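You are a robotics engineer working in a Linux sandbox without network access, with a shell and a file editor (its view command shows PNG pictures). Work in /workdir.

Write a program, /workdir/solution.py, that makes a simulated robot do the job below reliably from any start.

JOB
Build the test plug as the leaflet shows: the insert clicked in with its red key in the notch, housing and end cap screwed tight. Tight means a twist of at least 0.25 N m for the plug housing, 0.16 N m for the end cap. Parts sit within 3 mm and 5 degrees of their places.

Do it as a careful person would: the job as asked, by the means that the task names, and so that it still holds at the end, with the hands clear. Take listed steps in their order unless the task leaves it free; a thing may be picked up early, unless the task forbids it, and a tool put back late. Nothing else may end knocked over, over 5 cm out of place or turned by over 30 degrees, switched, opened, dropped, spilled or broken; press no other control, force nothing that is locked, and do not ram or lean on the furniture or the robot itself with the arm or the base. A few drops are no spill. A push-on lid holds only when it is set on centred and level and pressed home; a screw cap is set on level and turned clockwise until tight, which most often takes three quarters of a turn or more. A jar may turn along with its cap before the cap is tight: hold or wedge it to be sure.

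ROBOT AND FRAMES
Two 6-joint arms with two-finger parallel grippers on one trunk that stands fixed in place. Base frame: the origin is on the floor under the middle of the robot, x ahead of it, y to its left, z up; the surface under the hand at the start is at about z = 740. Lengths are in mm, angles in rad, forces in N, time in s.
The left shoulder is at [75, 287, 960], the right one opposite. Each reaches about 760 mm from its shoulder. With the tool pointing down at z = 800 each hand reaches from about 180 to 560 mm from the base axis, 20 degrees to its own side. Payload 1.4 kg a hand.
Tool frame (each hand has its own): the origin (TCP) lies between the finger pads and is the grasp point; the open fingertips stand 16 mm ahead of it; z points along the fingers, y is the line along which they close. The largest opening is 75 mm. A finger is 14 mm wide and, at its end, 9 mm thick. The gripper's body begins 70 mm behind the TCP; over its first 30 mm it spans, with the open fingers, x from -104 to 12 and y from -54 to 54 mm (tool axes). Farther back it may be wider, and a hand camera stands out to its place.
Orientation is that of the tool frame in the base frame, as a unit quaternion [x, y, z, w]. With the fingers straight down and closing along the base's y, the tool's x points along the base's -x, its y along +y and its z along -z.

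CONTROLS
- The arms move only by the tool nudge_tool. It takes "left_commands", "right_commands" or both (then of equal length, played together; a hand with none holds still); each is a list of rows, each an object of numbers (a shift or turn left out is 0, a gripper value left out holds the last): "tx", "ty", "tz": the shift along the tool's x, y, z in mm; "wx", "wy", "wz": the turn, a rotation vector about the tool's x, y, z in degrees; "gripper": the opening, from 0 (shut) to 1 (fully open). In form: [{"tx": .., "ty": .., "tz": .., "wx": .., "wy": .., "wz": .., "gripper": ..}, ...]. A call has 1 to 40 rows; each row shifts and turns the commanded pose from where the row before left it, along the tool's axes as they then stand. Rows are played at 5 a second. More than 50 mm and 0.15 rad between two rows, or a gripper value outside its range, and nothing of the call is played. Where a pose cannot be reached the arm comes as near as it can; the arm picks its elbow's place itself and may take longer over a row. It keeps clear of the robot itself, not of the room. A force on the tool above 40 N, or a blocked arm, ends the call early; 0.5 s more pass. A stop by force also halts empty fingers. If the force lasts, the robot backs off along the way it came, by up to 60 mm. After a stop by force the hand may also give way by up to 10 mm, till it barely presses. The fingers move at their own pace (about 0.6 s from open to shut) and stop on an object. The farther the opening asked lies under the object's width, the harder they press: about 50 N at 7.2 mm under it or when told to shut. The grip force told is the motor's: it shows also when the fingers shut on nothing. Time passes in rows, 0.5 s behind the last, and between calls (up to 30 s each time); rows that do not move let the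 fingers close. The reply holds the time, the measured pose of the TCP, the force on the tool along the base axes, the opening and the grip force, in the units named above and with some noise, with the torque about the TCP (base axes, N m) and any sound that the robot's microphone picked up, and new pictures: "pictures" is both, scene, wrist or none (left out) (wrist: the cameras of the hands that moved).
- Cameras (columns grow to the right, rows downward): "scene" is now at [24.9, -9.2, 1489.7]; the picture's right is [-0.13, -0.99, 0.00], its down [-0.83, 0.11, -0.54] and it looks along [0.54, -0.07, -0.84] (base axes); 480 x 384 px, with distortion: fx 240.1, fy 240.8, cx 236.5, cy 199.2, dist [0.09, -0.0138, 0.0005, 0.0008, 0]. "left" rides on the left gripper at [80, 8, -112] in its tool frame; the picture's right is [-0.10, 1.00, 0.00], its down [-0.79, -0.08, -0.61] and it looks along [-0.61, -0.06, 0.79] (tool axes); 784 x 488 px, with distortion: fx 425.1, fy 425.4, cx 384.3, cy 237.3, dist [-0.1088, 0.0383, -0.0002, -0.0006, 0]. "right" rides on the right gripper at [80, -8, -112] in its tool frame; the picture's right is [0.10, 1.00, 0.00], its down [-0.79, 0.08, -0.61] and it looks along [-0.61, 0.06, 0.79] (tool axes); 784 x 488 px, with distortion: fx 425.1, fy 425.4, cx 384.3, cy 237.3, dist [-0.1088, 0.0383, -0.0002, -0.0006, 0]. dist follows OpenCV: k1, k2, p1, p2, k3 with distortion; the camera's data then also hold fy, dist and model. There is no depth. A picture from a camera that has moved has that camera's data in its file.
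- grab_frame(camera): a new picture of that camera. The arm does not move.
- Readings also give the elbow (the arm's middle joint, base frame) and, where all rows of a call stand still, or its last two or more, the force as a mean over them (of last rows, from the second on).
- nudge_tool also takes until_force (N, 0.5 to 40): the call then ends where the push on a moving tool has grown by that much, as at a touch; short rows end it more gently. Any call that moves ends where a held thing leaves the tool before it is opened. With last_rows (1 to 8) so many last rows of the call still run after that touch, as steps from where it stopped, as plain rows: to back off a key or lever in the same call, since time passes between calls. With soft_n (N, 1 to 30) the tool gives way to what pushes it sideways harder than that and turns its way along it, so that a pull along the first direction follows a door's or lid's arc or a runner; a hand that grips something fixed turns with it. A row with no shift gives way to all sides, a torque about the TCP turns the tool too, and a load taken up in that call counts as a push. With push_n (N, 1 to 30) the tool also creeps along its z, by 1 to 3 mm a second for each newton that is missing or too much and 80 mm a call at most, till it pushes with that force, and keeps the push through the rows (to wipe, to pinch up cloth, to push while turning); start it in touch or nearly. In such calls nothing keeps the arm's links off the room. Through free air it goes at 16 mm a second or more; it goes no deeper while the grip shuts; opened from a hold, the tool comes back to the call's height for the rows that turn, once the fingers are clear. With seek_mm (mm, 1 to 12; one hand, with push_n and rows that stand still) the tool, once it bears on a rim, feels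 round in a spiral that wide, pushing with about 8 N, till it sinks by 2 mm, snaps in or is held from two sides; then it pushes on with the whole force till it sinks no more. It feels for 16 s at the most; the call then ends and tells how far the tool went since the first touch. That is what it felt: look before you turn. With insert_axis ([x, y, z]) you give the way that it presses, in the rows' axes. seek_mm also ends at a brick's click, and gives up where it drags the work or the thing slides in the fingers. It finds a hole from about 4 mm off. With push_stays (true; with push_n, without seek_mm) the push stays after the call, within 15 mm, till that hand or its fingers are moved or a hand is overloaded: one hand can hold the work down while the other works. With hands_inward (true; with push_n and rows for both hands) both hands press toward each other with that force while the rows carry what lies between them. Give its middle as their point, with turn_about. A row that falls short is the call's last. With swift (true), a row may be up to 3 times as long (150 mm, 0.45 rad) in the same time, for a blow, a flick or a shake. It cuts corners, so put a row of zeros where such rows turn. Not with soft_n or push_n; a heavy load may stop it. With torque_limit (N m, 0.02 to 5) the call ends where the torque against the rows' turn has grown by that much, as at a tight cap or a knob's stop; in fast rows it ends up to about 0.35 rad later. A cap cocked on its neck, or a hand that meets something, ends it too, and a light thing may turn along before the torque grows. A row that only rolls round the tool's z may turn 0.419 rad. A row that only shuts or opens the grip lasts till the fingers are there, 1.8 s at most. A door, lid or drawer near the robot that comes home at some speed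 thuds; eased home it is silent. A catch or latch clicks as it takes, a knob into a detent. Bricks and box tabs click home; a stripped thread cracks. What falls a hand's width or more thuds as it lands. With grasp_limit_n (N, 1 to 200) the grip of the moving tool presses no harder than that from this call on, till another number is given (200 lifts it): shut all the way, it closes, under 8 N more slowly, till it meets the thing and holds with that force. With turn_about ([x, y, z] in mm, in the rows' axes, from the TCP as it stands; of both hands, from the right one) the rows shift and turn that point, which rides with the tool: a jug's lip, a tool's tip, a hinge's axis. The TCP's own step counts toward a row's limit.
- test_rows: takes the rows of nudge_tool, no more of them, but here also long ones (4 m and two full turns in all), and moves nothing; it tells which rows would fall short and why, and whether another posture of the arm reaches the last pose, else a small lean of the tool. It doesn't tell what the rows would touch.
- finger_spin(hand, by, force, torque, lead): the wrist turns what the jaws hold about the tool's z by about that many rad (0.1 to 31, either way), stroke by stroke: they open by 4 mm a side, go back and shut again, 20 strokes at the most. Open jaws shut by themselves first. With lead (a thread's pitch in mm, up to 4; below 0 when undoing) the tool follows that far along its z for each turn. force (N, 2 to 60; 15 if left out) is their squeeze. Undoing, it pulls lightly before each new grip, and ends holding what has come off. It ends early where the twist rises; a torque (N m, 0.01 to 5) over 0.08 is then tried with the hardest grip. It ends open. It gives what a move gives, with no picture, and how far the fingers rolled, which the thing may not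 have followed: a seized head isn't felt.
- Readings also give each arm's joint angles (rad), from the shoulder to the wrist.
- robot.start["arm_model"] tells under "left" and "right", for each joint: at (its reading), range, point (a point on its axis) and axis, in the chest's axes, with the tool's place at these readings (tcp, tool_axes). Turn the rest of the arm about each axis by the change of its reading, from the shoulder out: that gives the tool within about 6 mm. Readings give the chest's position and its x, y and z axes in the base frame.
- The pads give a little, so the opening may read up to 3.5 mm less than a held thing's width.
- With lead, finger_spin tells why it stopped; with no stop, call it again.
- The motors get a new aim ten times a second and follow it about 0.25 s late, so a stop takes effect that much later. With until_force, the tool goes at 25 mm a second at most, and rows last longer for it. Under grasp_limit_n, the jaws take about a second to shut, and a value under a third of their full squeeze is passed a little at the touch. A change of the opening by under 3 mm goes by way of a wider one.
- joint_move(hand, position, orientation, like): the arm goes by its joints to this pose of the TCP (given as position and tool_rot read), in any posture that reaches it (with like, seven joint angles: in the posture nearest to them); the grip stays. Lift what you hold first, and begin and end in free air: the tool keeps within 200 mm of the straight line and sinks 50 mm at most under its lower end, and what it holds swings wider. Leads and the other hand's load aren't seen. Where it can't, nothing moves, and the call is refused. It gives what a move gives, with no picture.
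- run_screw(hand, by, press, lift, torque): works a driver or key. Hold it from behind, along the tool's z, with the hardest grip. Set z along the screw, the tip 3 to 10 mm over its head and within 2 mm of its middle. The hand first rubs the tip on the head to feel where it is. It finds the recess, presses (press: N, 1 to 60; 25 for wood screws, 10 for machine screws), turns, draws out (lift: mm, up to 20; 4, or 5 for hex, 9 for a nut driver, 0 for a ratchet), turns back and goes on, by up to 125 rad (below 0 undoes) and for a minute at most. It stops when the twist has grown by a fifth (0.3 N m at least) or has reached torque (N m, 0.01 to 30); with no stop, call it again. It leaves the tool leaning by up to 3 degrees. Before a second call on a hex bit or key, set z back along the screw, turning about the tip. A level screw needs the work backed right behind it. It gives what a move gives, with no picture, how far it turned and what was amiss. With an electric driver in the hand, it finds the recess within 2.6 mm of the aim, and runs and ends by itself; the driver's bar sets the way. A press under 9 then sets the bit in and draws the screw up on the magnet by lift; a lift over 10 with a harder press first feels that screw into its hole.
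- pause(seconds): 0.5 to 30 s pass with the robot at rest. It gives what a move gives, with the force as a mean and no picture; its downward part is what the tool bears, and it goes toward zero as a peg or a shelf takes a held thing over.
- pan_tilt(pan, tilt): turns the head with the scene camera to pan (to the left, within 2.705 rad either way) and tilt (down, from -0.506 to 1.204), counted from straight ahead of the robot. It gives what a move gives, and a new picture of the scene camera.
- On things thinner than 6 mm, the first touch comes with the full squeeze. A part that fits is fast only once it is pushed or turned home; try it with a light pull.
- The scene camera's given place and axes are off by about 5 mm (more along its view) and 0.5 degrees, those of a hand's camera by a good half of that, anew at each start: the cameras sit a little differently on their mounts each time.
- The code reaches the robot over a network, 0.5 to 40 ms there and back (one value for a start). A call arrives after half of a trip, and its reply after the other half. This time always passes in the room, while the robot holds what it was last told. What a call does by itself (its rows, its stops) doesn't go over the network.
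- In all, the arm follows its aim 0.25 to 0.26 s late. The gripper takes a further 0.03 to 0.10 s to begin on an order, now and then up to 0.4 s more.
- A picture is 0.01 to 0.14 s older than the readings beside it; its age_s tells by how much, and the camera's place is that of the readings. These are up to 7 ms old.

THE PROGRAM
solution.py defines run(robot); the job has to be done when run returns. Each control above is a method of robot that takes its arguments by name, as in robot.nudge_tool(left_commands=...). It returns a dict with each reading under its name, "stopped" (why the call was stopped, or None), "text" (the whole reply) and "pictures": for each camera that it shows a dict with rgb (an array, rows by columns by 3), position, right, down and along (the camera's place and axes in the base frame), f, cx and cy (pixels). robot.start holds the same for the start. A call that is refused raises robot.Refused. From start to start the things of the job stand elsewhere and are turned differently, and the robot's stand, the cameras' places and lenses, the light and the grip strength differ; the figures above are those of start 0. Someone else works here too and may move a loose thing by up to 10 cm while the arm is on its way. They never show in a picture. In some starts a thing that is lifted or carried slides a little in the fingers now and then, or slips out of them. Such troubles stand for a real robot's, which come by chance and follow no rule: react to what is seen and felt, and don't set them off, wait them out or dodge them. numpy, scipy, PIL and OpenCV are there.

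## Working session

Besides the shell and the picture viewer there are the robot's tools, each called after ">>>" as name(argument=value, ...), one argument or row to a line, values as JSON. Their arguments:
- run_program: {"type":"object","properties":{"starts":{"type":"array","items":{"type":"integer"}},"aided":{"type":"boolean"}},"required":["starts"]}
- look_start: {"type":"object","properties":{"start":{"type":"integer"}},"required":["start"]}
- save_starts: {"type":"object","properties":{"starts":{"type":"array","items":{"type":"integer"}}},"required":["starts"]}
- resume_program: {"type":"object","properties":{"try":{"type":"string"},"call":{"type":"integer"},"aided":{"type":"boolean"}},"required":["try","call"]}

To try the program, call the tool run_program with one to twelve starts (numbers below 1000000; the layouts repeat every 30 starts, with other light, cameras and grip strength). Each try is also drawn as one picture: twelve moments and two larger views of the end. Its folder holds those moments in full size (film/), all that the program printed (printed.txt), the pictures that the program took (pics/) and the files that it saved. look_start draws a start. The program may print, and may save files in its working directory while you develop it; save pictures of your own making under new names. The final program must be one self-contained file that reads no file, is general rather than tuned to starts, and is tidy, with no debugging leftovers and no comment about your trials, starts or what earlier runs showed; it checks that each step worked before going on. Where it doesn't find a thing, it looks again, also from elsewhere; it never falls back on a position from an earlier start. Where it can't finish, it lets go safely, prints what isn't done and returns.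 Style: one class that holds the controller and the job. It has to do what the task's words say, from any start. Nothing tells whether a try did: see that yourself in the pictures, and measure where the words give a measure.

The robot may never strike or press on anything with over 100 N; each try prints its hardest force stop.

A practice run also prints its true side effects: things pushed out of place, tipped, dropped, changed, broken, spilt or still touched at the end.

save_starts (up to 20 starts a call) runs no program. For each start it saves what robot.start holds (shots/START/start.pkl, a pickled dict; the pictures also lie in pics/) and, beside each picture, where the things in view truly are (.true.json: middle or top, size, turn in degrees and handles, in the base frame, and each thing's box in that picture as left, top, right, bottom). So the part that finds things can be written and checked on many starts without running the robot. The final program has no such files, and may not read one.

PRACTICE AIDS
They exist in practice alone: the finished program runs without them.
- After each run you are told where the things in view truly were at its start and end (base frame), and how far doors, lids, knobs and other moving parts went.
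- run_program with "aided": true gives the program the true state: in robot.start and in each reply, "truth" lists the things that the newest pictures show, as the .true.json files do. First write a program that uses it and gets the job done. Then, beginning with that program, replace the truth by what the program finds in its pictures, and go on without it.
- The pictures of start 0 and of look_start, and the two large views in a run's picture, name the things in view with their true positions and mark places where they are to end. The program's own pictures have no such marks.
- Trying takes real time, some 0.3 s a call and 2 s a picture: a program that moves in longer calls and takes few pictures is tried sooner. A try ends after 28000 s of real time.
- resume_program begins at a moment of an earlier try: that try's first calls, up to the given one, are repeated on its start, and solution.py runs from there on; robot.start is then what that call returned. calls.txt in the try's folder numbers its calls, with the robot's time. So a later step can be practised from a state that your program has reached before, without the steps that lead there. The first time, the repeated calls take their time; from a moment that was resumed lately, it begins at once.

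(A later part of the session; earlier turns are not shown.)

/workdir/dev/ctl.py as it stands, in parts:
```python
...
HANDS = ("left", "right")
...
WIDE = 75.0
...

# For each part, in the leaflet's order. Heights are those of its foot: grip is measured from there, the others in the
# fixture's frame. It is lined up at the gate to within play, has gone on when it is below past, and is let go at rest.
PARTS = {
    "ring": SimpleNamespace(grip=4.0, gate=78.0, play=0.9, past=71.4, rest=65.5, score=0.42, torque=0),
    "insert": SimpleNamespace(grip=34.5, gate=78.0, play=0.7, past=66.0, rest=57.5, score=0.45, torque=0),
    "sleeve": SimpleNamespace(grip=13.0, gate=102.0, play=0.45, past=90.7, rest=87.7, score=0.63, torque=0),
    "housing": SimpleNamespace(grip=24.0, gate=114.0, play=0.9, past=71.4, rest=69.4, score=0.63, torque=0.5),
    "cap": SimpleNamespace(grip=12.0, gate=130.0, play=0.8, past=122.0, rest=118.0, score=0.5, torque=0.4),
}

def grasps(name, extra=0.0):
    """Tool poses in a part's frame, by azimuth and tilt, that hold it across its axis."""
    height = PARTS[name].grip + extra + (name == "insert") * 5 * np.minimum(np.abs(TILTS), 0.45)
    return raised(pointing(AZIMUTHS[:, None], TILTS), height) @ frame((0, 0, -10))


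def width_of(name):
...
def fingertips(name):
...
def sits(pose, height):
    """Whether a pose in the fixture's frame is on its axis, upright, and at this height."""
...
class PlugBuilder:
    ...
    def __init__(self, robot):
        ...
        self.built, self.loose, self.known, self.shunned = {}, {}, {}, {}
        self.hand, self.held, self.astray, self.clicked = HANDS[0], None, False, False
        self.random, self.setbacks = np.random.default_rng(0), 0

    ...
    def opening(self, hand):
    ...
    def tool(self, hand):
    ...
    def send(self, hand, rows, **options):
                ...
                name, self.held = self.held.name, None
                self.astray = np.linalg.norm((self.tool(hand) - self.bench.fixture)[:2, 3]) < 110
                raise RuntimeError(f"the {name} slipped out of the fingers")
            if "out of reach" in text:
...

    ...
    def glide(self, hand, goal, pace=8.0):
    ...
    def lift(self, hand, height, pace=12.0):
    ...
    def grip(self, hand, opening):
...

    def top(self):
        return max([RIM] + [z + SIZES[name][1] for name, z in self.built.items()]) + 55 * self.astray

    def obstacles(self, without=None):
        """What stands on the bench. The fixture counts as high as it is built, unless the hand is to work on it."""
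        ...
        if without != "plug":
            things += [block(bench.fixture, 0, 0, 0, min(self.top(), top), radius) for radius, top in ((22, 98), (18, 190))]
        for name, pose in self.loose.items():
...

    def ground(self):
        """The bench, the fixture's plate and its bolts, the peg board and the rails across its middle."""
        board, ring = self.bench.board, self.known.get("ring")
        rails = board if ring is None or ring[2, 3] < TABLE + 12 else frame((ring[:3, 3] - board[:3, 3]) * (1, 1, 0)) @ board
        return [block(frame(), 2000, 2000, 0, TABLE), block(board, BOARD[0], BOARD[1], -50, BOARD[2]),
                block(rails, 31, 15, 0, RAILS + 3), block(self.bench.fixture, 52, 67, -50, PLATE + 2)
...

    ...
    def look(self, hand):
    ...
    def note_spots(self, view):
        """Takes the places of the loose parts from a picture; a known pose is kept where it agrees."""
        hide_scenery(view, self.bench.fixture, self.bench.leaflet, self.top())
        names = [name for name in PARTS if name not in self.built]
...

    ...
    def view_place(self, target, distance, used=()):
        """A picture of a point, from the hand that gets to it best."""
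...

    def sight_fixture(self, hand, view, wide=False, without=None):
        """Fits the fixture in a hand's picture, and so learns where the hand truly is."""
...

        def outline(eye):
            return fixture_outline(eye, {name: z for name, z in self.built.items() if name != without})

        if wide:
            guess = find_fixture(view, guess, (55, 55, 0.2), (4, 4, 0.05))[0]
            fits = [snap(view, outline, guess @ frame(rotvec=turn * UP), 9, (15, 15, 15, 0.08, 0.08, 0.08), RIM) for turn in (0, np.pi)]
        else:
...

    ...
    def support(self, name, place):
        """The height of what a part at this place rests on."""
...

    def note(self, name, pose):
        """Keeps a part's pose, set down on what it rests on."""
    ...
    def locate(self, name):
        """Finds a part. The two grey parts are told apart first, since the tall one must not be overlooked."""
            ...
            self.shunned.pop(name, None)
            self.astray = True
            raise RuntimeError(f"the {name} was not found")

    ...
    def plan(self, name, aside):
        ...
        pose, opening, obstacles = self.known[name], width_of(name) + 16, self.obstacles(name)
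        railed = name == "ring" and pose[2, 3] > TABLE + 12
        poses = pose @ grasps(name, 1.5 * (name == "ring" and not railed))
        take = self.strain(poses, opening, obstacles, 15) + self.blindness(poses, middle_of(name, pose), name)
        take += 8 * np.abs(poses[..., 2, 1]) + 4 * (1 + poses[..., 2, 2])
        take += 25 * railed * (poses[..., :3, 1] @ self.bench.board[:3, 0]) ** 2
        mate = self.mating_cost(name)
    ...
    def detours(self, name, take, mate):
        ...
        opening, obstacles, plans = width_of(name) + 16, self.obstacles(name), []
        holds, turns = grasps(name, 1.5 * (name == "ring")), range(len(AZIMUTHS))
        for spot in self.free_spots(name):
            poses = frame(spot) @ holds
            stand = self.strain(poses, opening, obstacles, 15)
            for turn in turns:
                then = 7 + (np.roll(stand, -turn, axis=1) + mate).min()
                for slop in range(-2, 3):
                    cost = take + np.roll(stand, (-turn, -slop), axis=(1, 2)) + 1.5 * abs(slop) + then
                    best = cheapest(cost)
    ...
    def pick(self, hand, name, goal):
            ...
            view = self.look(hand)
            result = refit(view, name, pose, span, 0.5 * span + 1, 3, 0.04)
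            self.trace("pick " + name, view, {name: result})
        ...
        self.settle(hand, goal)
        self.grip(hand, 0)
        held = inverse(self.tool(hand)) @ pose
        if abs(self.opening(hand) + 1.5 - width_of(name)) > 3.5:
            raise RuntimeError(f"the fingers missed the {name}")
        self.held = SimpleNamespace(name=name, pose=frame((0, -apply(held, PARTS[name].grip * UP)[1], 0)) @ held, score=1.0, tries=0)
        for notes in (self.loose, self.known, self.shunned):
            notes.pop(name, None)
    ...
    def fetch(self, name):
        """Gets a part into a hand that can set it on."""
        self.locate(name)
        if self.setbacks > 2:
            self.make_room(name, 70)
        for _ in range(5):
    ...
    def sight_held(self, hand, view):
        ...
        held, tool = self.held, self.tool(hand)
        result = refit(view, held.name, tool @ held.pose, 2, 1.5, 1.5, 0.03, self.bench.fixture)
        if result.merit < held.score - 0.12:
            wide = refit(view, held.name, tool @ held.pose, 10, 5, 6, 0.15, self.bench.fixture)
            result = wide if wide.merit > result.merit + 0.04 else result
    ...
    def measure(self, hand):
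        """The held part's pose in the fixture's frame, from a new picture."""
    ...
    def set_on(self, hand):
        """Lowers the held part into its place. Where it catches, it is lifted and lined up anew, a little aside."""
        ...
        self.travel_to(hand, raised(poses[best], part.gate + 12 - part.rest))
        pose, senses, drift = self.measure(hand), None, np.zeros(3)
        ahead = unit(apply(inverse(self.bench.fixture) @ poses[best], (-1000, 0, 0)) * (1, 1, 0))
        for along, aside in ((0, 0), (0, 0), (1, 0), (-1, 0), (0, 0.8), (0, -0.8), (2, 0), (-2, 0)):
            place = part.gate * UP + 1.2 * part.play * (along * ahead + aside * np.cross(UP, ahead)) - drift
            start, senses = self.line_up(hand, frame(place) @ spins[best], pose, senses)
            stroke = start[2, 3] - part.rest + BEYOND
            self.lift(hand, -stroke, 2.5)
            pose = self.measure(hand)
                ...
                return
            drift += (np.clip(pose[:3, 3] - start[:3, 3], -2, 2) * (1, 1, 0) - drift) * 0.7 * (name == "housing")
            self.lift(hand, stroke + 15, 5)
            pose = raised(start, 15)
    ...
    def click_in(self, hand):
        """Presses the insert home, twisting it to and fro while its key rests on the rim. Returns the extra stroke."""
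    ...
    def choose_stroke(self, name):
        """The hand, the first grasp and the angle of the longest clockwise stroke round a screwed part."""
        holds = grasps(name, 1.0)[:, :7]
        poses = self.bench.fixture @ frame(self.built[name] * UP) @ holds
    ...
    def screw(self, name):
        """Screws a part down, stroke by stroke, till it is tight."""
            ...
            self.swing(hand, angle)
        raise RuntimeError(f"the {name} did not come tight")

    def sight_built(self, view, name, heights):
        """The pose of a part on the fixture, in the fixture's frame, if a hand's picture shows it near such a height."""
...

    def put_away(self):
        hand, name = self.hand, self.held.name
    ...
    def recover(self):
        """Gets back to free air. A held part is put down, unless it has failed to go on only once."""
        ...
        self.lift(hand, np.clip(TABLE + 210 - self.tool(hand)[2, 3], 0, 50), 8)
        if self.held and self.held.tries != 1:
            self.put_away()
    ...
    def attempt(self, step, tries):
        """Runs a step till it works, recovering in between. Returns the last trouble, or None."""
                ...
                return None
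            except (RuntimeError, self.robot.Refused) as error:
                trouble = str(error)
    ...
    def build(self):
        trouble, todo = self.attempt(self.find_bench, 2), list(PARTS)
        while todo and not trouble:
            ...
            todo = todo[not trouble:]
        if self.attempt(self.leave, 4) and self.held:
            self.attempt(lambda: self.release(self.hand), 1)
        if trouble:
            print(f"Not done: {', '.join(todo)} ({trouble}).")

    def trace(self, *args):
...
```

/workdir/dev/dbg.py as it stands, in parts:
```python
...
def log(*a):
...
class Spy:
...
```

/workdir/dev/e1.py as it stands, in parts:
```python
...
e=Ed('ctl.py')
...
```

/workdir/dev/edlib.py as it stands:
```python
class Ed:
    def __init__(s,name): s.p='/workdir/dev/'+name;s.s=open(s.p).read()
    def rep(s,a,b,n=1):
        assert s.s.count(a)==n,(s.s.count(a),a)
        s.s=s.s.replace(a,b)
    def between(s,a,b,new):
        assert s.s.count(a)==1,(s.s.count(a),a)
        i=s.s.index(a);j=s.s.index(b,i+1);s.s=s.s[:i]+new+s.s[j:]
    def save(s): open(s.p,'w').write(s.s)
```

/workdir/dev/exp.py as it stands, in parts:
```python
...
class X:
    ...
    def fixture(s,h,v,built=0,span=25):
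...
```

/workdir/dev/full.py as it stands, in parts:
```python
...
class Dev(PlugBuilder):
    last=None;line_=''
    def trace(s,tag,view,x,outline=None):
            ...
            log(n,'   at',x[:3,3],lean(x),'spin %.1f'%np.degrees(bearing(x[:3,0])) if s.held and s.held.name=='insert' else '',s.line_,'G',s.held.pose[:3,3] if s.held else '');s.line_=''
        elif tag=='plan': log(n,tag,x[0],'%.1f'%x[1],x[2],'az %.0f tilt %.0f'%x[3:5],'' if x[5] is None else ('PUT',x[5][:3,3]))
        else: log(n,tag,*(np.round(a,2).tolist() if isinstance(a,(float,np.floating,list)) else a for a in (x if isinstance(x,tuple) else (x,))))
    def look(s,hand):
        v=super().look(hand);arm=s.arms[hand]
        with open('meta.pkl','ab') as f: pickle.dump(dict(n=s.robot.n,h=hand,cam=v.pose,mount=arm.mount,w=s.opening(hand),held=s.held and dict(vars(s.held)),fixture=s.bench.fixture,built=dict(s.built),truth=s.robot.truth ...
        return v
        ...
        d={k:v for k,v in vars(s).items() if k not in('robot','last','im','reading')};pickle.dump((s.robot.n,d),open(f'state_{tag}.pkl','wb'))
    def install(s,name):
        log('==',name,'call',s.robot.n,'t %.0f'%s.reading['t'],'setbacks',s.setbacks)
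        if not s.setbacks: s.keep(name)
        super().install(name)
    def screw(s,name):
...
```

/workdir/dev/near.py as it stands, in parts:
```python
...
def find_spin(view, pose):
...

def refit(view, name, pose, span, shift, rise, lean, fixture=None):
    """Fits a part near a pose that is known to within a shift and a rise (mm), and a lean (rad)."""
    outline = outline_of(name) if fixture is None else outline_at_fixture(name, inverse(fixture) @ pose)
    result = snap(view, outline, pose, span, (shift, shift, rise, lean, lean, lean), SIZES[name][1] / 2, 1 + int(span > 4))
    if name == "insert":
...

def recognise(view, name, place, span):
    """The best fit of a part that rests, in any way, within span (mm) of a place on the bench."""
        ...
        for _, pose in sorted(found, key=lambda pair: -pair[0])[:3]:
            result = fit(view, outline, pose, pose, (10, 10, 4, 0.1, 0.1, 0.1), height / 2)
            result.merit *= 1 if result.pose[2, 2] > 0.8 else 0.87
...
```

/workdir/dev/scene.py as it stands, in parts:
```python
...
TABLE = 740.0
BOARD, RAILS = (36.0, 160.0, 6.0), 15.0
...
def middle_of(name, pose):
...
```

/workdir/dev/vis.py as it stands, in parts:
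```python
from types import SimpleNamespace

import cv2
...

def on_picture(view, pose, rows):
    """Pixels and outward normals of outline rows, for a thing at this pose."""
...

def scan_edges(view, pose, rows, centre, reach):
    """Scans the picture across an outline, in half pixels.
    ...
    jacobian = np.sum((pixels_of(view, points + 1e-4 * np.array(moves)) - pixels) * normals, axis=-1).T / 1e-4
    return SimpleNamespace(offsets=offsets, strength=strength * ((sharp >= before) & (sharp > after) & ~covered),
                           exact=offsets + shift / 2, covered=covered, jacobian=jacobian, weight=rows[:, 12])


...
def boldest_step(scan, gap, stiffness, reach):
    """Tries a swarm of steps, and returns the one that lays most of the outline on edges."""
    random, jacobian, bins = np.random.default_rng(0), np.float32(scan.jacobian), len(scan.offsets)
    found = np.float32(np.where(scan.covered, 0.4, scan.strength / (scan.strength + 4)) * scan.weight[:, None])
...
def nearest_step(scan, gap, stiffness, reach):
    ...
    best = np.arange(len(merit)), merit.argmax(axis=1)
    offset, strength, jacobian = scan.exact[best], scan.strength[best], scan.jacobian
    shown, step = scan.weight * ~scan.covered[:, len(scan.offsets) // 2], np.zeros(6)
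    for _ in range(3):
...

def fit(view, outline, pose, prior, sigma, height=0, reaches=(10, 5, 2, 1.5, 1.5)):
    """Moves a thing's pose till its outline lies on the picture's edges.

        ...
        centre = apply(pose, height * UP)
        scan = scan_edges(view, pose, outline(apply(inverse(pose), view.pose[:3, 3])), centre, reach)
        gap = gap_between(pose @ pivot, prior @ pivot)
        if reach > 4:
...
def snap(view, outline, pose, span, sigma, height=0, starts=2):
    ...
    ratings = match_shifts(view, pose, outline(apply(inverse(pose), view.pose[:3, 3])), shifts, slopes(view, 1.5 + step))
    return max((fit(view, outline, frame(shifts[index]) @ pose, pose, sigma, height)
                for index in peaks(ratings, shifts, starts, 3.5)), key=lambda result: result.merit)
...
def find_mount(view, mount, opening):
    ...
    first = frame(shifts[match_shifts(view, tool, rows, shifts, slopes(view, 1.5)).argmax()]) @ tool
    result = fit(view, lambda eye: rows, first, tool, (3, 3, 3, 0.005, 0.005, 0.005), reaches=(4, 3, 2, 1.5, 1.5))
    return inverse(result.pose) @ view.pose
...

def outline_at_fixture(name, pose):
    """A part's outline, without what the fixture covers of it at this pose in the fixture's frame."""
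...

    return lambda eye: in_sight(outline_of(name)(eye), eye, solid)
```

```bash
cd /workdir; cat > dev/e4.py <<'E'
from edlib import Ed
v=Ed('vis.py')
v.rep('''    return SimpleNamespace(offsets=offsets, strength=strength * ((sharp >= before) & (sharp > after) & ~covered),
                           exact=offsets + shift / 2, covered=covered, jacobian=jacobian, weight=rows[:, 12])
''','''    return Scan(strength * ((sharp >= before) & (sharp > after) & ~covered), offsets + shift / 2, covered, jacobian, rows[:, 12])
''')
v.rep('''from types import SimpleNamespace
''','''from collections import namedtuple
from types import SimpleNamespace
''')
v.rep('''def scan_edges(view, pose, rows, centre, reach):''','''Scan = namedtuple("Scan", "strength offsets covered jacobian weight")


def scan_edges(view, pose, rows, centre, reach):''')
v.rep("np.float32(scan.jacobian), len(scan.offsets)","np.float32(scan.jacobian), scan.offsets.shape[1]")
v.rep("scan.exact[best]","scan.offsets[best]")
v.rep("scan.covered[:, len(scan.offsets) // 2]","scan.covered[:, merit.shape[1] // 2]")
v.rep("def fit(view, outline,","def fit(views, outline,")
v.rep('''lies on the picture's edges.''','''lies on the edges in one or more pictures.''')
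v.rep('''        scan = scan_edges(view, pose, outline(apply(inverse(pose), view.pose[:3, 3])), centre, reach)
''','''        scans = [scan_edges(view, pose, outline(eye_of(view, pose)), centre, reach) for view in views]
        scan = Scan(*map(np.concatenate, zip(*scans)))
''')
v.rep("outline(apply(inverse(pose), view.pose[:3, 3]))","outline(eye_of(view, pose))")
v.rep('''def on_picture(view, pose, rows):''','''def eye_of(view, pose):
    """The camera's place in a thing's frame."""
    return apply(inverse(pose), view.pose[:3, 3])


def on_picture(view, pose, rows):''')
v.rep("max((fit(view, outline,","max((fit([view], outline,")
v.rep("fit(view, lambda eye: rows","fit([view], lambda eye: rows")
v.between("def outline_at_fixture","    return lambda eye: in_sight(outline_of(name)",'''def outline_at_fixture(name, pose, built):
    """A part's outline, without what the fixture and the plug cover of it at this pose in the fixture's frame."""
    in_bore = name == "insert" and np.hypot(*pose[:2, 3]) < 8 and pose[2, 3] > 40

    def solid(points):
        points = apply(pose, points)
        return in_fixture(points, built) | (points[..., 2] < RIM + 1) & in_bore

''')
v.rep('''    return lambda eye: in_sight(outline_of(name)(eye), eye, solid)''','''    def outline(eye):
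        rows = outline_of(name)(eye)
        shown = in_sight(rows, eye, solid)
        return shown if len(shown) else rows[:1]

    return outline''')
v.save()

n=Ed('near.py')
n.between("def refit(",'    result = snap(','''def refit(view, name, pose, doubts, fixture, built):
    """Fits a part near a pose. The doubts are the span of the search, a shift and a rise (mm), and a lean (rad)."""
    outline, (span, shift, rise, lean) = outline_at_fixture(name, inverse(fixture) @ pose, built), doubts
''')
n.rep("outline(apply(inverse(pose), view.pose[:3, 3]))","outline(eye_of(view, pose))")
n.rep("result = fit(view, outline,","result = fit([view], outline,")
n.s+='''

def plug_drums(built):
    """The plug, as far as it is built, as drums on the fixture's axis: (radius, top)."""
    return [(21, FLANGE), (17, RIM)] + [(SIZES[name][0], z + SIZES[name][1]) for name, z in built.items()]


def relief(points, built):
    """The height of the bench, the fixture or the plug under points in the fixture's frame, a little within their edges."""
    x, y = np.abs(points[..., 0]) + 2, np.abs(points[..., 1]) + 2
    steps = [((x < 50) & (y < 65), PLATE), ((x < 30) & (y < 36), BLOCK)]
    steps += [(np.hypot(points[..., 0], points[..., 1]) + 2 < radius, top) for radius, top in plug_drums(built)]
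    return np.max([np.where(over, top, -FOOT) for over, top in steps], axis=0)


def leans_all_round(count):
    """Turns that spread a part's axis evenly over all directions, from upright to upside down."""
    lean, azimuth = np.arccos(np.linspace(1, -1, count)), 2.4 * np.arange(count)
    return frame(rotvec=azimuth[:, None] * UP) @ frame(rotvec=np.outer(lean, (0, 1, 0)))


def find_fallen(views, name, fixture, built):
    """The best fit, in several pictures at once, of a part that has caught on the plug or lies anyhow round it."""
    (radius, height), outline = SIZES[name], outline_of(name)
    far, near = np.arange(-88, 89, 4.0), np.arange(-8, 9, 4.0)
    ground, column = grid_of(far, far, [0]), grid_of(near, near, SEATS[name] + height / 2 + np.arange(0, 45, 3))
    gradients, found = [slopes(view, 3.5) for view in views], []
    for lean in leans_all_round(300)[:150 if name in ("ring", "sleeve") else None] @ frame(-height / 2 * UP):
        hull = apply(lean, np.vstack([drum(radius, 0, height, 16), drum(radius, height / 3, 2 * height / 3, 8)]))
        places = ground + UP * (relief(ground[:, None] + hull, built) - hull[:, 2]).max(axis=1, keepdims=True)
        places = np.vstack([places, column]) if lean[2, 2] > 0.6 else places
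        pose, shifts = fixture @ frame(BLOCK * UP) @ lean, (places - BLOCK * UP) @ fixture[:3, :3].T
        ratings = sum(match_shifts(view, pose, outline(eye_of(view, pose))[::3], shifts, gradient)
                      for view, gradient in zip(views, gradients))
        found += [(ratings[index], frame(places[index]) @ lean) for index in peaks(ratings, places, 3, 10)]
    fits, found = [], sorted(found, key=lambda pair: -pair[0])
    while found and len(fits) < 16:
        _, pose = found.pop(0)
        found = [(rating, other) for rating, other in found
                 if np.linalg.norm(middle_of(name, other) - middle_of(name, pose)) > 7 or other[:3, 2] @ pose[:3, 2] < 0.94]
        for reaches in ((10, 5, 3), (5, 3, 2, 2)):
            shown = outline_at_fixture(name, pose, built)
            result = fit(views, shown, fixture @ pose, fixture @ pose, (6, 6, 6, 0.15, 0.15, 0.15), height / 2, reaches)
            pose = inverse(fixture) @ result.pose
        counts = np.sum([[len(rows(eye_of(view, result.pose))) for rows in (shown, outline)] for view in views], axis=0)
        sunk = in_fixture(apply(pose, drum(radius - 2.5, 2, height - 2)), built).mean()
        result.merit *= min(1, 0.35 + counts[0] / counts[1]) * (1 - sunk)
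        fits.append(result)
    best = max(fits, key=lambda result: result.merit)
    if name == "insert":
        best.pose = find_spin(views[0], best.pose)
    return best
'''
n.save()

c=Ed('ctl.py')
c.rep('"ring": SimpleNamespace(grip=4.0,','"ring": SimpleNamespace(grip=5.2,')
c.between("def grasps(name, extra=0.0):","    return raised(pointing(AZIMUTHS[:, None], TILTS), height)",'''def grasps(name):
    """Tool poses in a part's frame, by azimuth and tilt, that hold it across its axis."""
    height = PARTS[name].grip + {"ring": 3 * (np.cos(TILTS) - 1), "insert": 5 * np.minimum(np.abs(TILTS), 0.45)}.get(name, 0)
''')
c.rep('''        self.hand, self.held, self.astray, self.clicked = HANDS[0], None, False, False
''','''        self.todo, self.hand, self.held, self.astray, self.clicked = list(PARTS), HANDS[0], None, None, False
''')
c.rep('''                self.astray = np.linalg.norm((self.tool(hand) - self.bench.fixture)[:2, 3]) < 110
''','''                if np.linalg.norm((self.tool(hand) - self.bench.fixture)[:2, 3]) < 110:
                    self.astray = name
''')
c.between("    def top(self):","    def obstacles(",'''    def drums(self):
        """The plug's shape, with room on top for a part that may have caught there."""
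        drums = plug_drums(self.built)
        return drums + [(21, drums[-1][1] + 55)] * bool(self.astray and self.astray not in self.known)

''')
c.rep('''[block(bench.fixture, 0, 0, 0, min(self.top(), top), radius) for radius, top in ((22, 98), (18, 190))]''','''[block(bench.fixture, 0, 0, 0, top, radius + 1) for radius, top in self.drums()]''')
c.rep("self.bench.leaflet, self.top())","self.bench.leaflet, max(top for _, top in self.drums()))")
c.rep('''        board, ring = self.bench.board, self.known.get("ring")
        rails = board if ring is None or ring[2, 3] < TABLE + 12 else frame((ring[:3, 3] - board[:3, 3]) * (1, 1, 0)) @ board
''','''        board = self.bench.board
        rails = frame((self.known["ring"] - board)[:3, 3] * (1, 1, 0)) @ board if self.on_rails("ring") else board
''')
c.rep('''    def note(self, name, pose):''','''    def on_rails(self, name):
        return name in self.known and self.support(name, self.known[name][:3, 3]) == TABLE + RAILS

    def note(self, name, pose):''')
c.rep('''            self.astray = True
            raise RuntimeError(f"the {name} was not found")''','''            self.astray = name
            raise RuntimeError(f"the {name} was not found")''')
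c.rep('''        railed = name == "ring" and pose[2, 3] > TABLE + 12
        poses = pose @ grasps(name, 1.5 * (name == "ring" and not railed))
''','''        poses = pose @ grasps(name)
''')
c.rep("take += 25 * railed *","take += 25 * self.on_rails(name) *")
c.rep('''        holds, turns = grasps(name, 1.5 * (name == "ring")), range(len(AZIMUTHS))
''','''        holds, most = grasps(name), 9 if name == "ring" else 2
''')
c.rep('''            for turn in turns:
''','''            for turn in range(len(AZIMUTHS)):
''')
c.rep('''                for slop in range(-2, 3):
                    cost = take + np.roll(stand''','''                for slop in range(-most, most + 1):
                    cost = take + np.roll(stand''')
c.rep("result = refit(view, name, pose, span, 0.5 * span + 1, 3, 0.04)","result = self.refit(view, name, pose, span, 0.5 * span + 1, 3, 0.04)")
c.rep('''        self.grip(hand, 0)
        held = inverse(self.tool(hand)) @ pose
        if abs(self.opening(hand) + 1.5 - width_of(name)) > 3.5:
            raise RuntimeError(f"the fingers missed the {name}")
        self.held = SimpleNamespace(name=name, pose=frame((0, -apply(held, PARTS[name].grip * UP)[1], 0)) @ held, score=1.0, tries=0)
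''','''        self.shut(hand, name)
        held = inverse(self.tool(hand)) @ pose
        self.held = SimpleNamespace(name=name, pose=frame((0, -apply(held, PARTS[name].grip * UP)[1], 0)) @ held, score=1.0, tries=0)
        self.astray = None if self.astray == name else self.astray
''')
c.rep('''    def drums(self):''','''    def shut(self, hand, name):
        """Shuts the fingers on a part; on the ring slowly, since it rolls over easily."""
        openings = np.arange(self.opening(hand) - 3, width_of(name) - 8, -2.0) if name == "ring" else []
        self.send(hand, [{"gripper": float(opening / WIDE)} for opening in [*openings, 0]] + [{}])
        if abs(self.opening(hand) + 1.5 - width_of(name)) > 3.5:
            raise RuntimeError(f"the fingers missed the {name}")

    def drums(self):''')
c.rep('''            self.grip(hand, 0)
            if abs(self.opening(hand) + 1.5 - width_of(name)) > 3.5:
                raise RuntimeError(f"the fingers missed the {name} on the fixture")
''','''            self.shut(hand, name)
''')
c.rep('''        self.locate(name)
        if self.setbacks > 2:
''','''        if self.astray != name:
            self.locate(name)
        if self.setbacks > 2:
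''')
c.rep("refit(view, held.name, tool @ held.pose, 2, 1.5, 1.5, 0.03, self.bench.fixture)","self.refit(view, held.name, tool @ held.pose, 2, 1.5, 1.5, 0.03)")
c.rep("refit(view, held.name, tool @ held.pose, 10, 5, 6, 0.15, self.bench.fixture)","self.refit(view, held.name, tool @ held.pose, 10, 5, 6, 0.15)")
c.rep('''    def sight_fixture(self, hand, view, wide=False, without=None):''','''    def built_but(self, name):
        return {other: z for other, z in self.built.items() if other != name}

    def refit(self, view, name, pose, span, shift, rise, lean):
        """Fits a part near a pose that is known to within a shift and a rise (mm), and a lean (rad)."""
        outline = outline_at_fixture(name, inverse(self.bench.fixture) @ pose, self.built_but(name))
        result = snap(view, outline, pose, span, (shift, shift, rise, lean, lean, lean), SIZES[name][1] / 2, 1 + int(span > 4))
        if name == "insert":
            result.pose = find_spin(view, result.pose)
        return result

    def sight_fixture(self, hand, view, wide=False, without=None):''')
c.rep("fixture_outline(eye, {name: z for name, z in self.built.items() if name != without})","fixture_outline(eye, self.built_but(without))")
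c.rep('''            drift += (np.clip(pose[:3, 3] - start[:3, 3], -2, 2) * (1, 1, 0) - drift) * 0.7 * (name == "housing")
''','''            drift += 0.6 * (np.clip(pose[:3, 3] - start[:3, 3], -2 * part.play, 2 * part.play) * (1, 1, 0) - drift)
''')
c.rep('''        pose, senses, drift = self.measure(hand), None, np.zeros(3)
''','''        pose, senses, drift = self.measure(hand), None, np.zeros(3)
        if apply(inverse(self.held.pose), fingertips(name))[:, 2].min() < part.tips:
            self.held.tries += 1
            raise RuntimeError(f"the fingers reach too far down the {name}")
        if name == "housing" and self.setbacks and not self.shows_seated("sleeve", self.look(hand)):
            self.give_up("sleeve")
''')
c.rep("grip=5.2, gate","grip=5.2, tips=-8.0, gate")
c.rep("grip=34.5, gate","grip=34.5, tips=23.7, gate")
c.rep("grip=13.0, gate","grip=13.0, tips=0.5, gate")
c.rep("grip=24.0, gate","grip=24.0, tips=0.0, gate")
c.rep("grip=12.0, gate","grip=12.0, tips=-3.0, gate")
c.between("# For each part, in the leaflet's","PARTS = {",'''# For each part, in the leaflet's order. It is held at grip above its foot, with the fingertips no lower than tips.
# The other heights are those of its foot in the fixture's frame: it is lined up at the gate to within play, has gone on
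# when it is below past, and is let go at rest. A fit shows it if it beats score.
''')
c.rep("holds = grasps(name, 1.0)[:, :7]","holds = raised(grasps(name)[:, :7], 1)")
c.between("    def sight_built(self","    def put_away(self):",'''    def give_up(self, name):
        """Takes back that a part is in place, so that it is looked for and dealt with anew."""
        self.built.pop(name, None)
        self.astray, self.todo = name, [other for other in PARTS if other == name or other in self.todo]

    def shows_seated(self, name, view):
        """Whether a hand's picture shows a part on the plug at its height, after setting the camera's place right."""
        rest, seat = SimpleNamespace(**{**vars(view), "hidden": view.hidden.copy()}), frame(self.built[name] * UP)
        hide(rest, hull_of(name, inverse(view.pose) @ self.bench.fixture @ seat), 3)
        if not self.sight_fixture(self.hand, rest, without=name):
            return False
        view.pose = rest.pose
        result = self.refit(view, name, self.bench.fixture @ seat, 3, 1, 3, 0.04)
        self.trace("inspect", view, {name: result})
        self.trace("measure", None, inverse(self.bench.fixture) @ result.pose)
        return result.merit > PARTS[name].score - 0.06 and sits(inverse(self.bench.fixture) @ result.pose, self.built[name])

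    def survey(self, name):
        """Looks for a part on and round the fixture from three sides. Returns its pose in the fixture's frame, or None."""
        views, used = [], []
        while len(views) < 3 and len(used) < 5 and (view := self.view_place(apply(self.bench.fixture, 55 * UP), 250, used)):
            used.append(self.tool(self.hand))
            if self.sight_fixture(self.hand, view, without=name):
                views.append(view)
        if not views:
            raise RuntimeError("the fixture does not show in the hand's pictures")
        result = find_fallen(views, name, self.bench.fixture, self.built_but(name))
        self.trace("survey", None, (name, views, result))
        return inverse(self.bench.fixture) @ result.pose if result.merit > PARTS[name].score - 0.15 else None

    def inspect(self, name, felt):
        """Withdraws from the fixture and makes sure that the part sits where it should. What was felt counts unless it is seen to be wrong."""
        self.lift(self.hand, max(SIZES[name][1] - PARTS[name].grip, 0) + 25)
        if not self.shows_seated(name, self.look(self.hand)):
            pose = self.survey(name) if felt else None
            if not (felt and (pose is None or sits(pose, self.built[name]))):
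                self.give_up(name)
                raise RuntimeError(f"the {name} does not sit where it should")

    def retrieve(self, name):
        """Finds a part that may have fallen or caught on the fixture. It is left there if it sits right."""
        for notes in (self.loose, self.known):
            notes.pop(name, None)
        pose, part = self.survey(name), PARTS[name]
        height = None if pose is None else np.clip(pose[2, 3], SEATS[name], part.rest if part.torque else SEATS[name])
        if pose is None:
            self.astray = None
        elif sits(pose, height) and pose[2, 3] < part.past and (name != "insert" or self.clicked):
            self.built[name], self.astray = height, None
        else:
            self.loose[name] = self.known[name] = self.bench.fixture @ pose

    def place(self, name):
        """Sets the held part on, clicks it in if it is the insert, and lets go."""
        hand, self.clicked = self.hand, False
        self.set_on(hand)
        relief = max(self.click_in(hand) - 9, 0) if name == "insert" else 2
        self.built[name], self.held = PARTS[name].rest if PARTS[name].torque else SEATS[name], None
        self.lift(hand, relief)
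        self.grip(hand, width_of(name) + 14)
        if name == "insert" and not self.clicked:
            self.give_up(name)
            raise RuntimeError("the insert came loose again")
        self.inspect(name, name == "insert")

    def install(self):
        """Builds the next part in."""
        name = self.todo[0]
        if self.astray == name:
            self.retrieve(name)
        if name not in self.built:
            if not self.held:
                self.fetch(name)
            self.place(name)
        if PARTS[name].torque:
            self.screw(name)
            self.inspect(name, True)
        self.todo.remove(name)

''')
c.rep('''            self.give_up("sleeve")
''','''            self.give_up("sleeve")
            raise RuntimeError("the sleeve is no longer in place")
''')
c.rep('''        raise RuntimeError(f"the {name} did not come tight")''','''        self.give_up(name)
        raise RuntimeError(f"the {name} did not come tight")''')
c.rep("if self.held and self.held.tries != 1:","if self.held and (self.held.tries != 1 or self.held.name != self.todo[0]):")
c.rep("except (RuntimeError, self.robot.Refused) as error:","except (RuntimeError, ValueError, cv2.error, self.robot.Refused) as error:")
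c.between("        trouble, todo = self.attempt(self.find_bench","        if self.attempt(self.leave",'''        trouble = self.attempt(self.find_bench, 2)
        while self.todo and not trouble:
            trouble = self.attempt(self.install, 8)
''')
c.rep("', '.join(todo)","', '.join(self.todo)")
c.save()
n=Ed('near.py')
n.between("def refit(","def recognise(","")
n.save()
E
python3 dev/e4.py && python3 dev/build.py && grep -n "self.held.name != self.todo" dev/ctl.py
```

```text
unused: ['run', '__init__'] lines 1797 longest 143
933:        if self.held and (self.held.tries != 1 or self.held.name != self.todo[0]):
```

```bash
cd /workdir; cat > dev/e5.py <<'E'
from edlib import Ed
c=Ed('ctl.py')
c.rep("tips=0.5","tips=0.0");c.rep("tips=-3.0","tips=0.0")
c.rep('''        while self.todo and not trouble:
            trouble = self.attempt(self.install, 8)
''','''        for _ in range(2 * len(PARTS)):
            if self.todo and not trouble:
                trouble = self.attempt(self.install, 8)
''')
c.rep('''        if trouble:
            print(f"Not done: {', '.join(self.todo)} ({trouble}).")''','''        if self.todo:
            print(f"Not done: {', '.join(self.todo)} ({trouble or 'parts kept coming off'}).")''')
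c.save()
f=Ed('full.py')
f.rep("        elif tag=='plan':","""        elif tag=='survey':
            name,views,r=x;t=s.robot.truth.get(name) or s.seen.get(name);P=inverse(s.bench.fixture)@r.pose
            log(n,'survey',name,'m %.2f s %.2f/%.2f'%(r.merit,r.score,r.share),'rel',P[:3,3],'mid',middle_of(name,r.pose),'tilt %.0f'%np.degrees(np.arccos(np.clip(P[2,2],-1,1))),'TRUE',t and (t['centre'],t['tilt']),s.line_);s.line_=''
            pickle.dump(dict(name=name,views=[dict(vars(v),rgb=v.rgb.astype(np.float16)) for v in views],fixture=s.bench.fixture,built=s.built_but(name),truth=t,pose=r.pose),open('sv%03d.pkl'%n,'wb'))
            ims=[]
            for v in views:
                im=draw(v,r.pose,outline_of(name)(eye_of(v,r.pose)),None,1);u=pixels_of(v,apply(s.bench.fixture,50*UP)).astype(int)
                ims.append(np.pad(im,((200,200),(200,200),(0,0)))[u[1]+30:u[1]+370,u[0]+20:u[0]+380][::-1,::-1,::-1])
            cv2.imwrite('sv%03d.jpg'%n,np.hstack(ims))
        elif tag=='plan':""")
f.rep("        v=super().look(hand);arm=s.arms[hand]\n","        v=super().look(hand);arm=s.arms[hand];s.seen=dict(s.seen,**s.robot.truth)\n")
f.rep("    last=None;line_=''","    last=None;line_='';seen={}")
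f.rep("""    def install(s,name):
""","""    def survey(s,name):
        s.seen={};return super().survey(name)
    def install(s):
        name=s.todo[0]
""")
f.rep("super().install(name)","super().install()")
f.save()
E
python3 dev/e5.py; cat > dev/x_drop.py <<'E'
from full import *
DROPS=dict(ring=2,insert=2,sleeve=2,housing=2,cap=2)
class X(Dev):
    def attempt(s,step,tries):
        while True:
            try: return super().attempt(step,tries)
            except KeyError as e:
                if e.args!=('drop',): raise
                s.recover()
    def line_up(s,hand,goal,pose,senses):
        name=s.held.name
        if not s.left[name]: return super().line_up(hand,goal,pose,senses)
        s.left[name]-=1;R=s.rng;r=R.uniform(1.5,7) if R.random()<0.5 else R.uniform(7,40);a=R.uniform(0,7)
        off=np.array([r*np.cos(a),r*np.sin(a),R.uniform(2,14)])
        F=s.bench.fixture;move=F@frame(off)@goal@inverse(F@pose)
        try: s.glide(hand,move@s.tool(hand),8)
        except RuntimeError: pass
        log(s.robot.n,'DROP',name,off);s.held=None;s.grip(hand,width_of(name)+10);s.astray=name
        raise KeyError('drop')
    def screw(s,name):
        if name=='cap': s.built[name]=PARTS[name].rest;return
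        super().screw(name)
    def inspect(s,name,felt):
        if not(name=='cap' and felt): super().inspect(name,felt)
def run(robot):
    t=time.time();b=X(Spy(robot));b.left=dict(DROPS);b.rng=np.random.default_rng(int(t))
    try: b.build()
    except Exception: log(traceback.format_exc());print('CRASH')
    log('END t %.0f real %.0f'%(b.reading['t'],time.time()-t))
E
printf "import sys; sys.path.insert(0,'/workdir/dev')\nfrom x_drop import run\n" > solution.py; grep -n "def draw" -A12 dev/shape.py
cat > dev/tfall.py <<'E'
from rv import *
import time
V=views('045_start110',lambda m:38<=m['n']<=48) if 0 else None
# timing on synthetic views
import json
from PIL import Image
d=json.load(open('/workdir/start0/pics/000_left.json'));d['rgb']=np.array(Image.open('/workdir/start0/pics/000_left.png').convert('RGB'))
v=make_view(d);F=frame((498,72,742.8))
for name in ('ring','housing'):
    t=time.time();r=find_fallen([v,v,v],name,F,{'ring':59.1,'insert':50.2} if name!='ring' else {});print(name,r.merit,time.time()-t)
E
python3 dev/tfall.py
```

```text
11:def draw(v,pose,rows,im=None,s=1,col=(255,0,255)):
12-    if im is None: im=cv2.resize(np.clip(v.rgb,0,255).astype(np.uint8),None,fx=s,fy=s,interpolation=cv2.INTER_CUBIC)
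13-    px,_=on_picture(v,pose,rows)
14-    for p in px: cv2.circle(im,tuple(int(round(((a+.5)*s-.5)*16)) for a in p),12,col,-1,cv2.LINE_AA,4)
15-    return im
16-def fit_shape(items,outline,par,free,reaches=(8,6,4,3,2,2,1.5,1.5),psig={},extra=None):
17-    """items: list of dict(view,pose,prior(pose),sigma(6),**); outline(par,eye,item)->(rows, keep mask)"""
18-    par=dict(par);par0=dict(par);n=len(free)
19-    for reach in reaches:
20-        N=n+6*len(items);H=np.zeros((N,N));g=np.zeros(N);allr=[]
21-        for i,it in enumerate(items):
22-            v,M=it['view'],it['pose'];eye=inverse(M)[:3,3]
23-            rows,keep=outline(par,eye,it);rows=rows[keep]
ring 0.7013908332732889 13.81077790260315
housing 0.7228822062133106 47.99935865402222
```

```bash
cd /workdir; cat >> dev/tfall.py <<'E'
    print(r.score,r.share,(inverse(F)@r.pose)[:3,2:].T)
    from shape import draw
    im=draw(v,r.pose,outline_of(name)(eye_of(v,r.pose)),None if name=='ring' else im,1)
cv2.imwrite('view/a.png',im[...,::-1])
E
rm -f view/a.png; python3 dev/tfall.py
```

```text
ring 0.7013908332732889 14.180328607559204
0.704751004933762 1.0 [[ 0.   1.   0.1]
 [88.9 25.5 13.1]]
housing 0.7228822062133106 44.55522131919861
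0.7229310886437792 1.0 [[  0.49   0.28  -0.83]
 [-61.43   1.82 108.77]]
```

View /workdir/view/a.png

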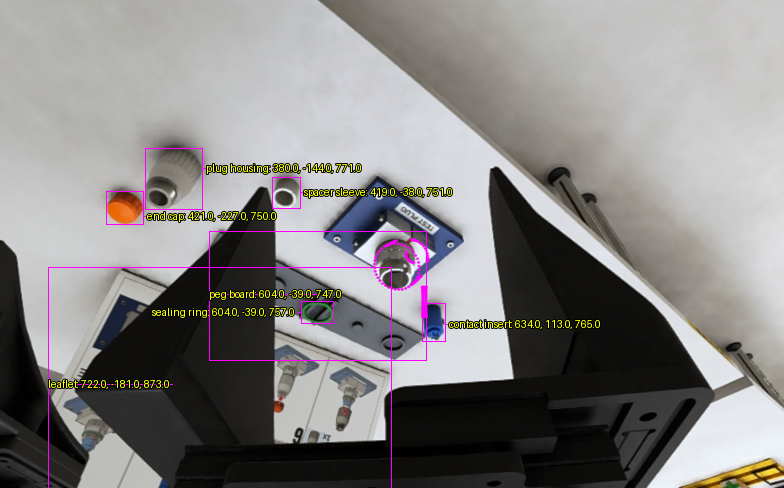

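>>> run_program(
  starts=[113,114],
  aided=true,
)

```text
start 113: the program ran to its end; ended at 1106 s after 278 calls; force stops 0; side effects: plug insert on the floor; picture: runs/050_start113/film.png
truly, at the start (base frame, mm): sealing ring middle [559.0, -205.0, 757.0], turned -135.0 degrees; spacer sleeve middle [394.0, -334.0, 751.0], turned 30.0 degrees; contact insert middle [554.0, -25.0, 765.0], turned -81.0 degrees; plug housing middle [483.0, -379.0, 771.0], turned 44.0 degrees; end cap middle [608.0, -162.0, 756.0], turned -34.0 degrees; peg board middle [559.0, -205.0, 747.0], turned -135.0 degrees
truly, at the end (base frame, mm): sealing ring middle [460.0, -105.0, 804.0], turned -74.0 degrees; spacer sleeve middle [394.0, -334.0, 751.0], turned 30.0 degrees; contact insert middle [424.0, 270.0, 14.0], turned 119.0 degrees; plug housing middle [483.0, -379.0, 771.0], turned 44.0 degrees; end cap middle [370.0, -272.0, 750.0], turned -3.0 degrees
Not done: insert, sleeve, housing, cap (neither hand can get at the insert).

start 114: the program ran to its end; ended at 3496 s after 1149 calls; force stops 0; side effects: none; picture: runs/050_start114/film.png
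truly, at the start (base frame, mm): sealing ring middle [523.0, -28.0, 757.0], turned -135.0 degrees; spacer sleeve middle [648.0, 204.0, 751.0], turned -131.0 degrees; contact insert middle [567.0, 110.0, 765.0], turned 128.0 degrees; plug housing middle [496.0, 131.0, 771.0], turned -39.0 degrees; end cap middle [283.0, -78.0, 750.0], turned 98.0 degrees; leaflet middle [577.0, -191.0, 873.0], turned -134.0 degrees; peg board middle [523.0, -28.0, 747.0], turned -135.0 degrees
truly, at the end (base frame, mm): plug housing middle [424.0, 71.0, 837.0], turned 90.0 degrees; end cap middle [577.0, -36.0, 761.0], turned -62.0 degrees; terminal block middle [322.0, -614.0, 753.0], turned -140.0 degrees; bench bin middle [354.0, -650.0, 782.0], turned -135.0 degrees; terminal block middle [386.0, -687.0, 753.0], turned -130.0 degrees
Not done: cap (the cap is no longer where it was seen).
```

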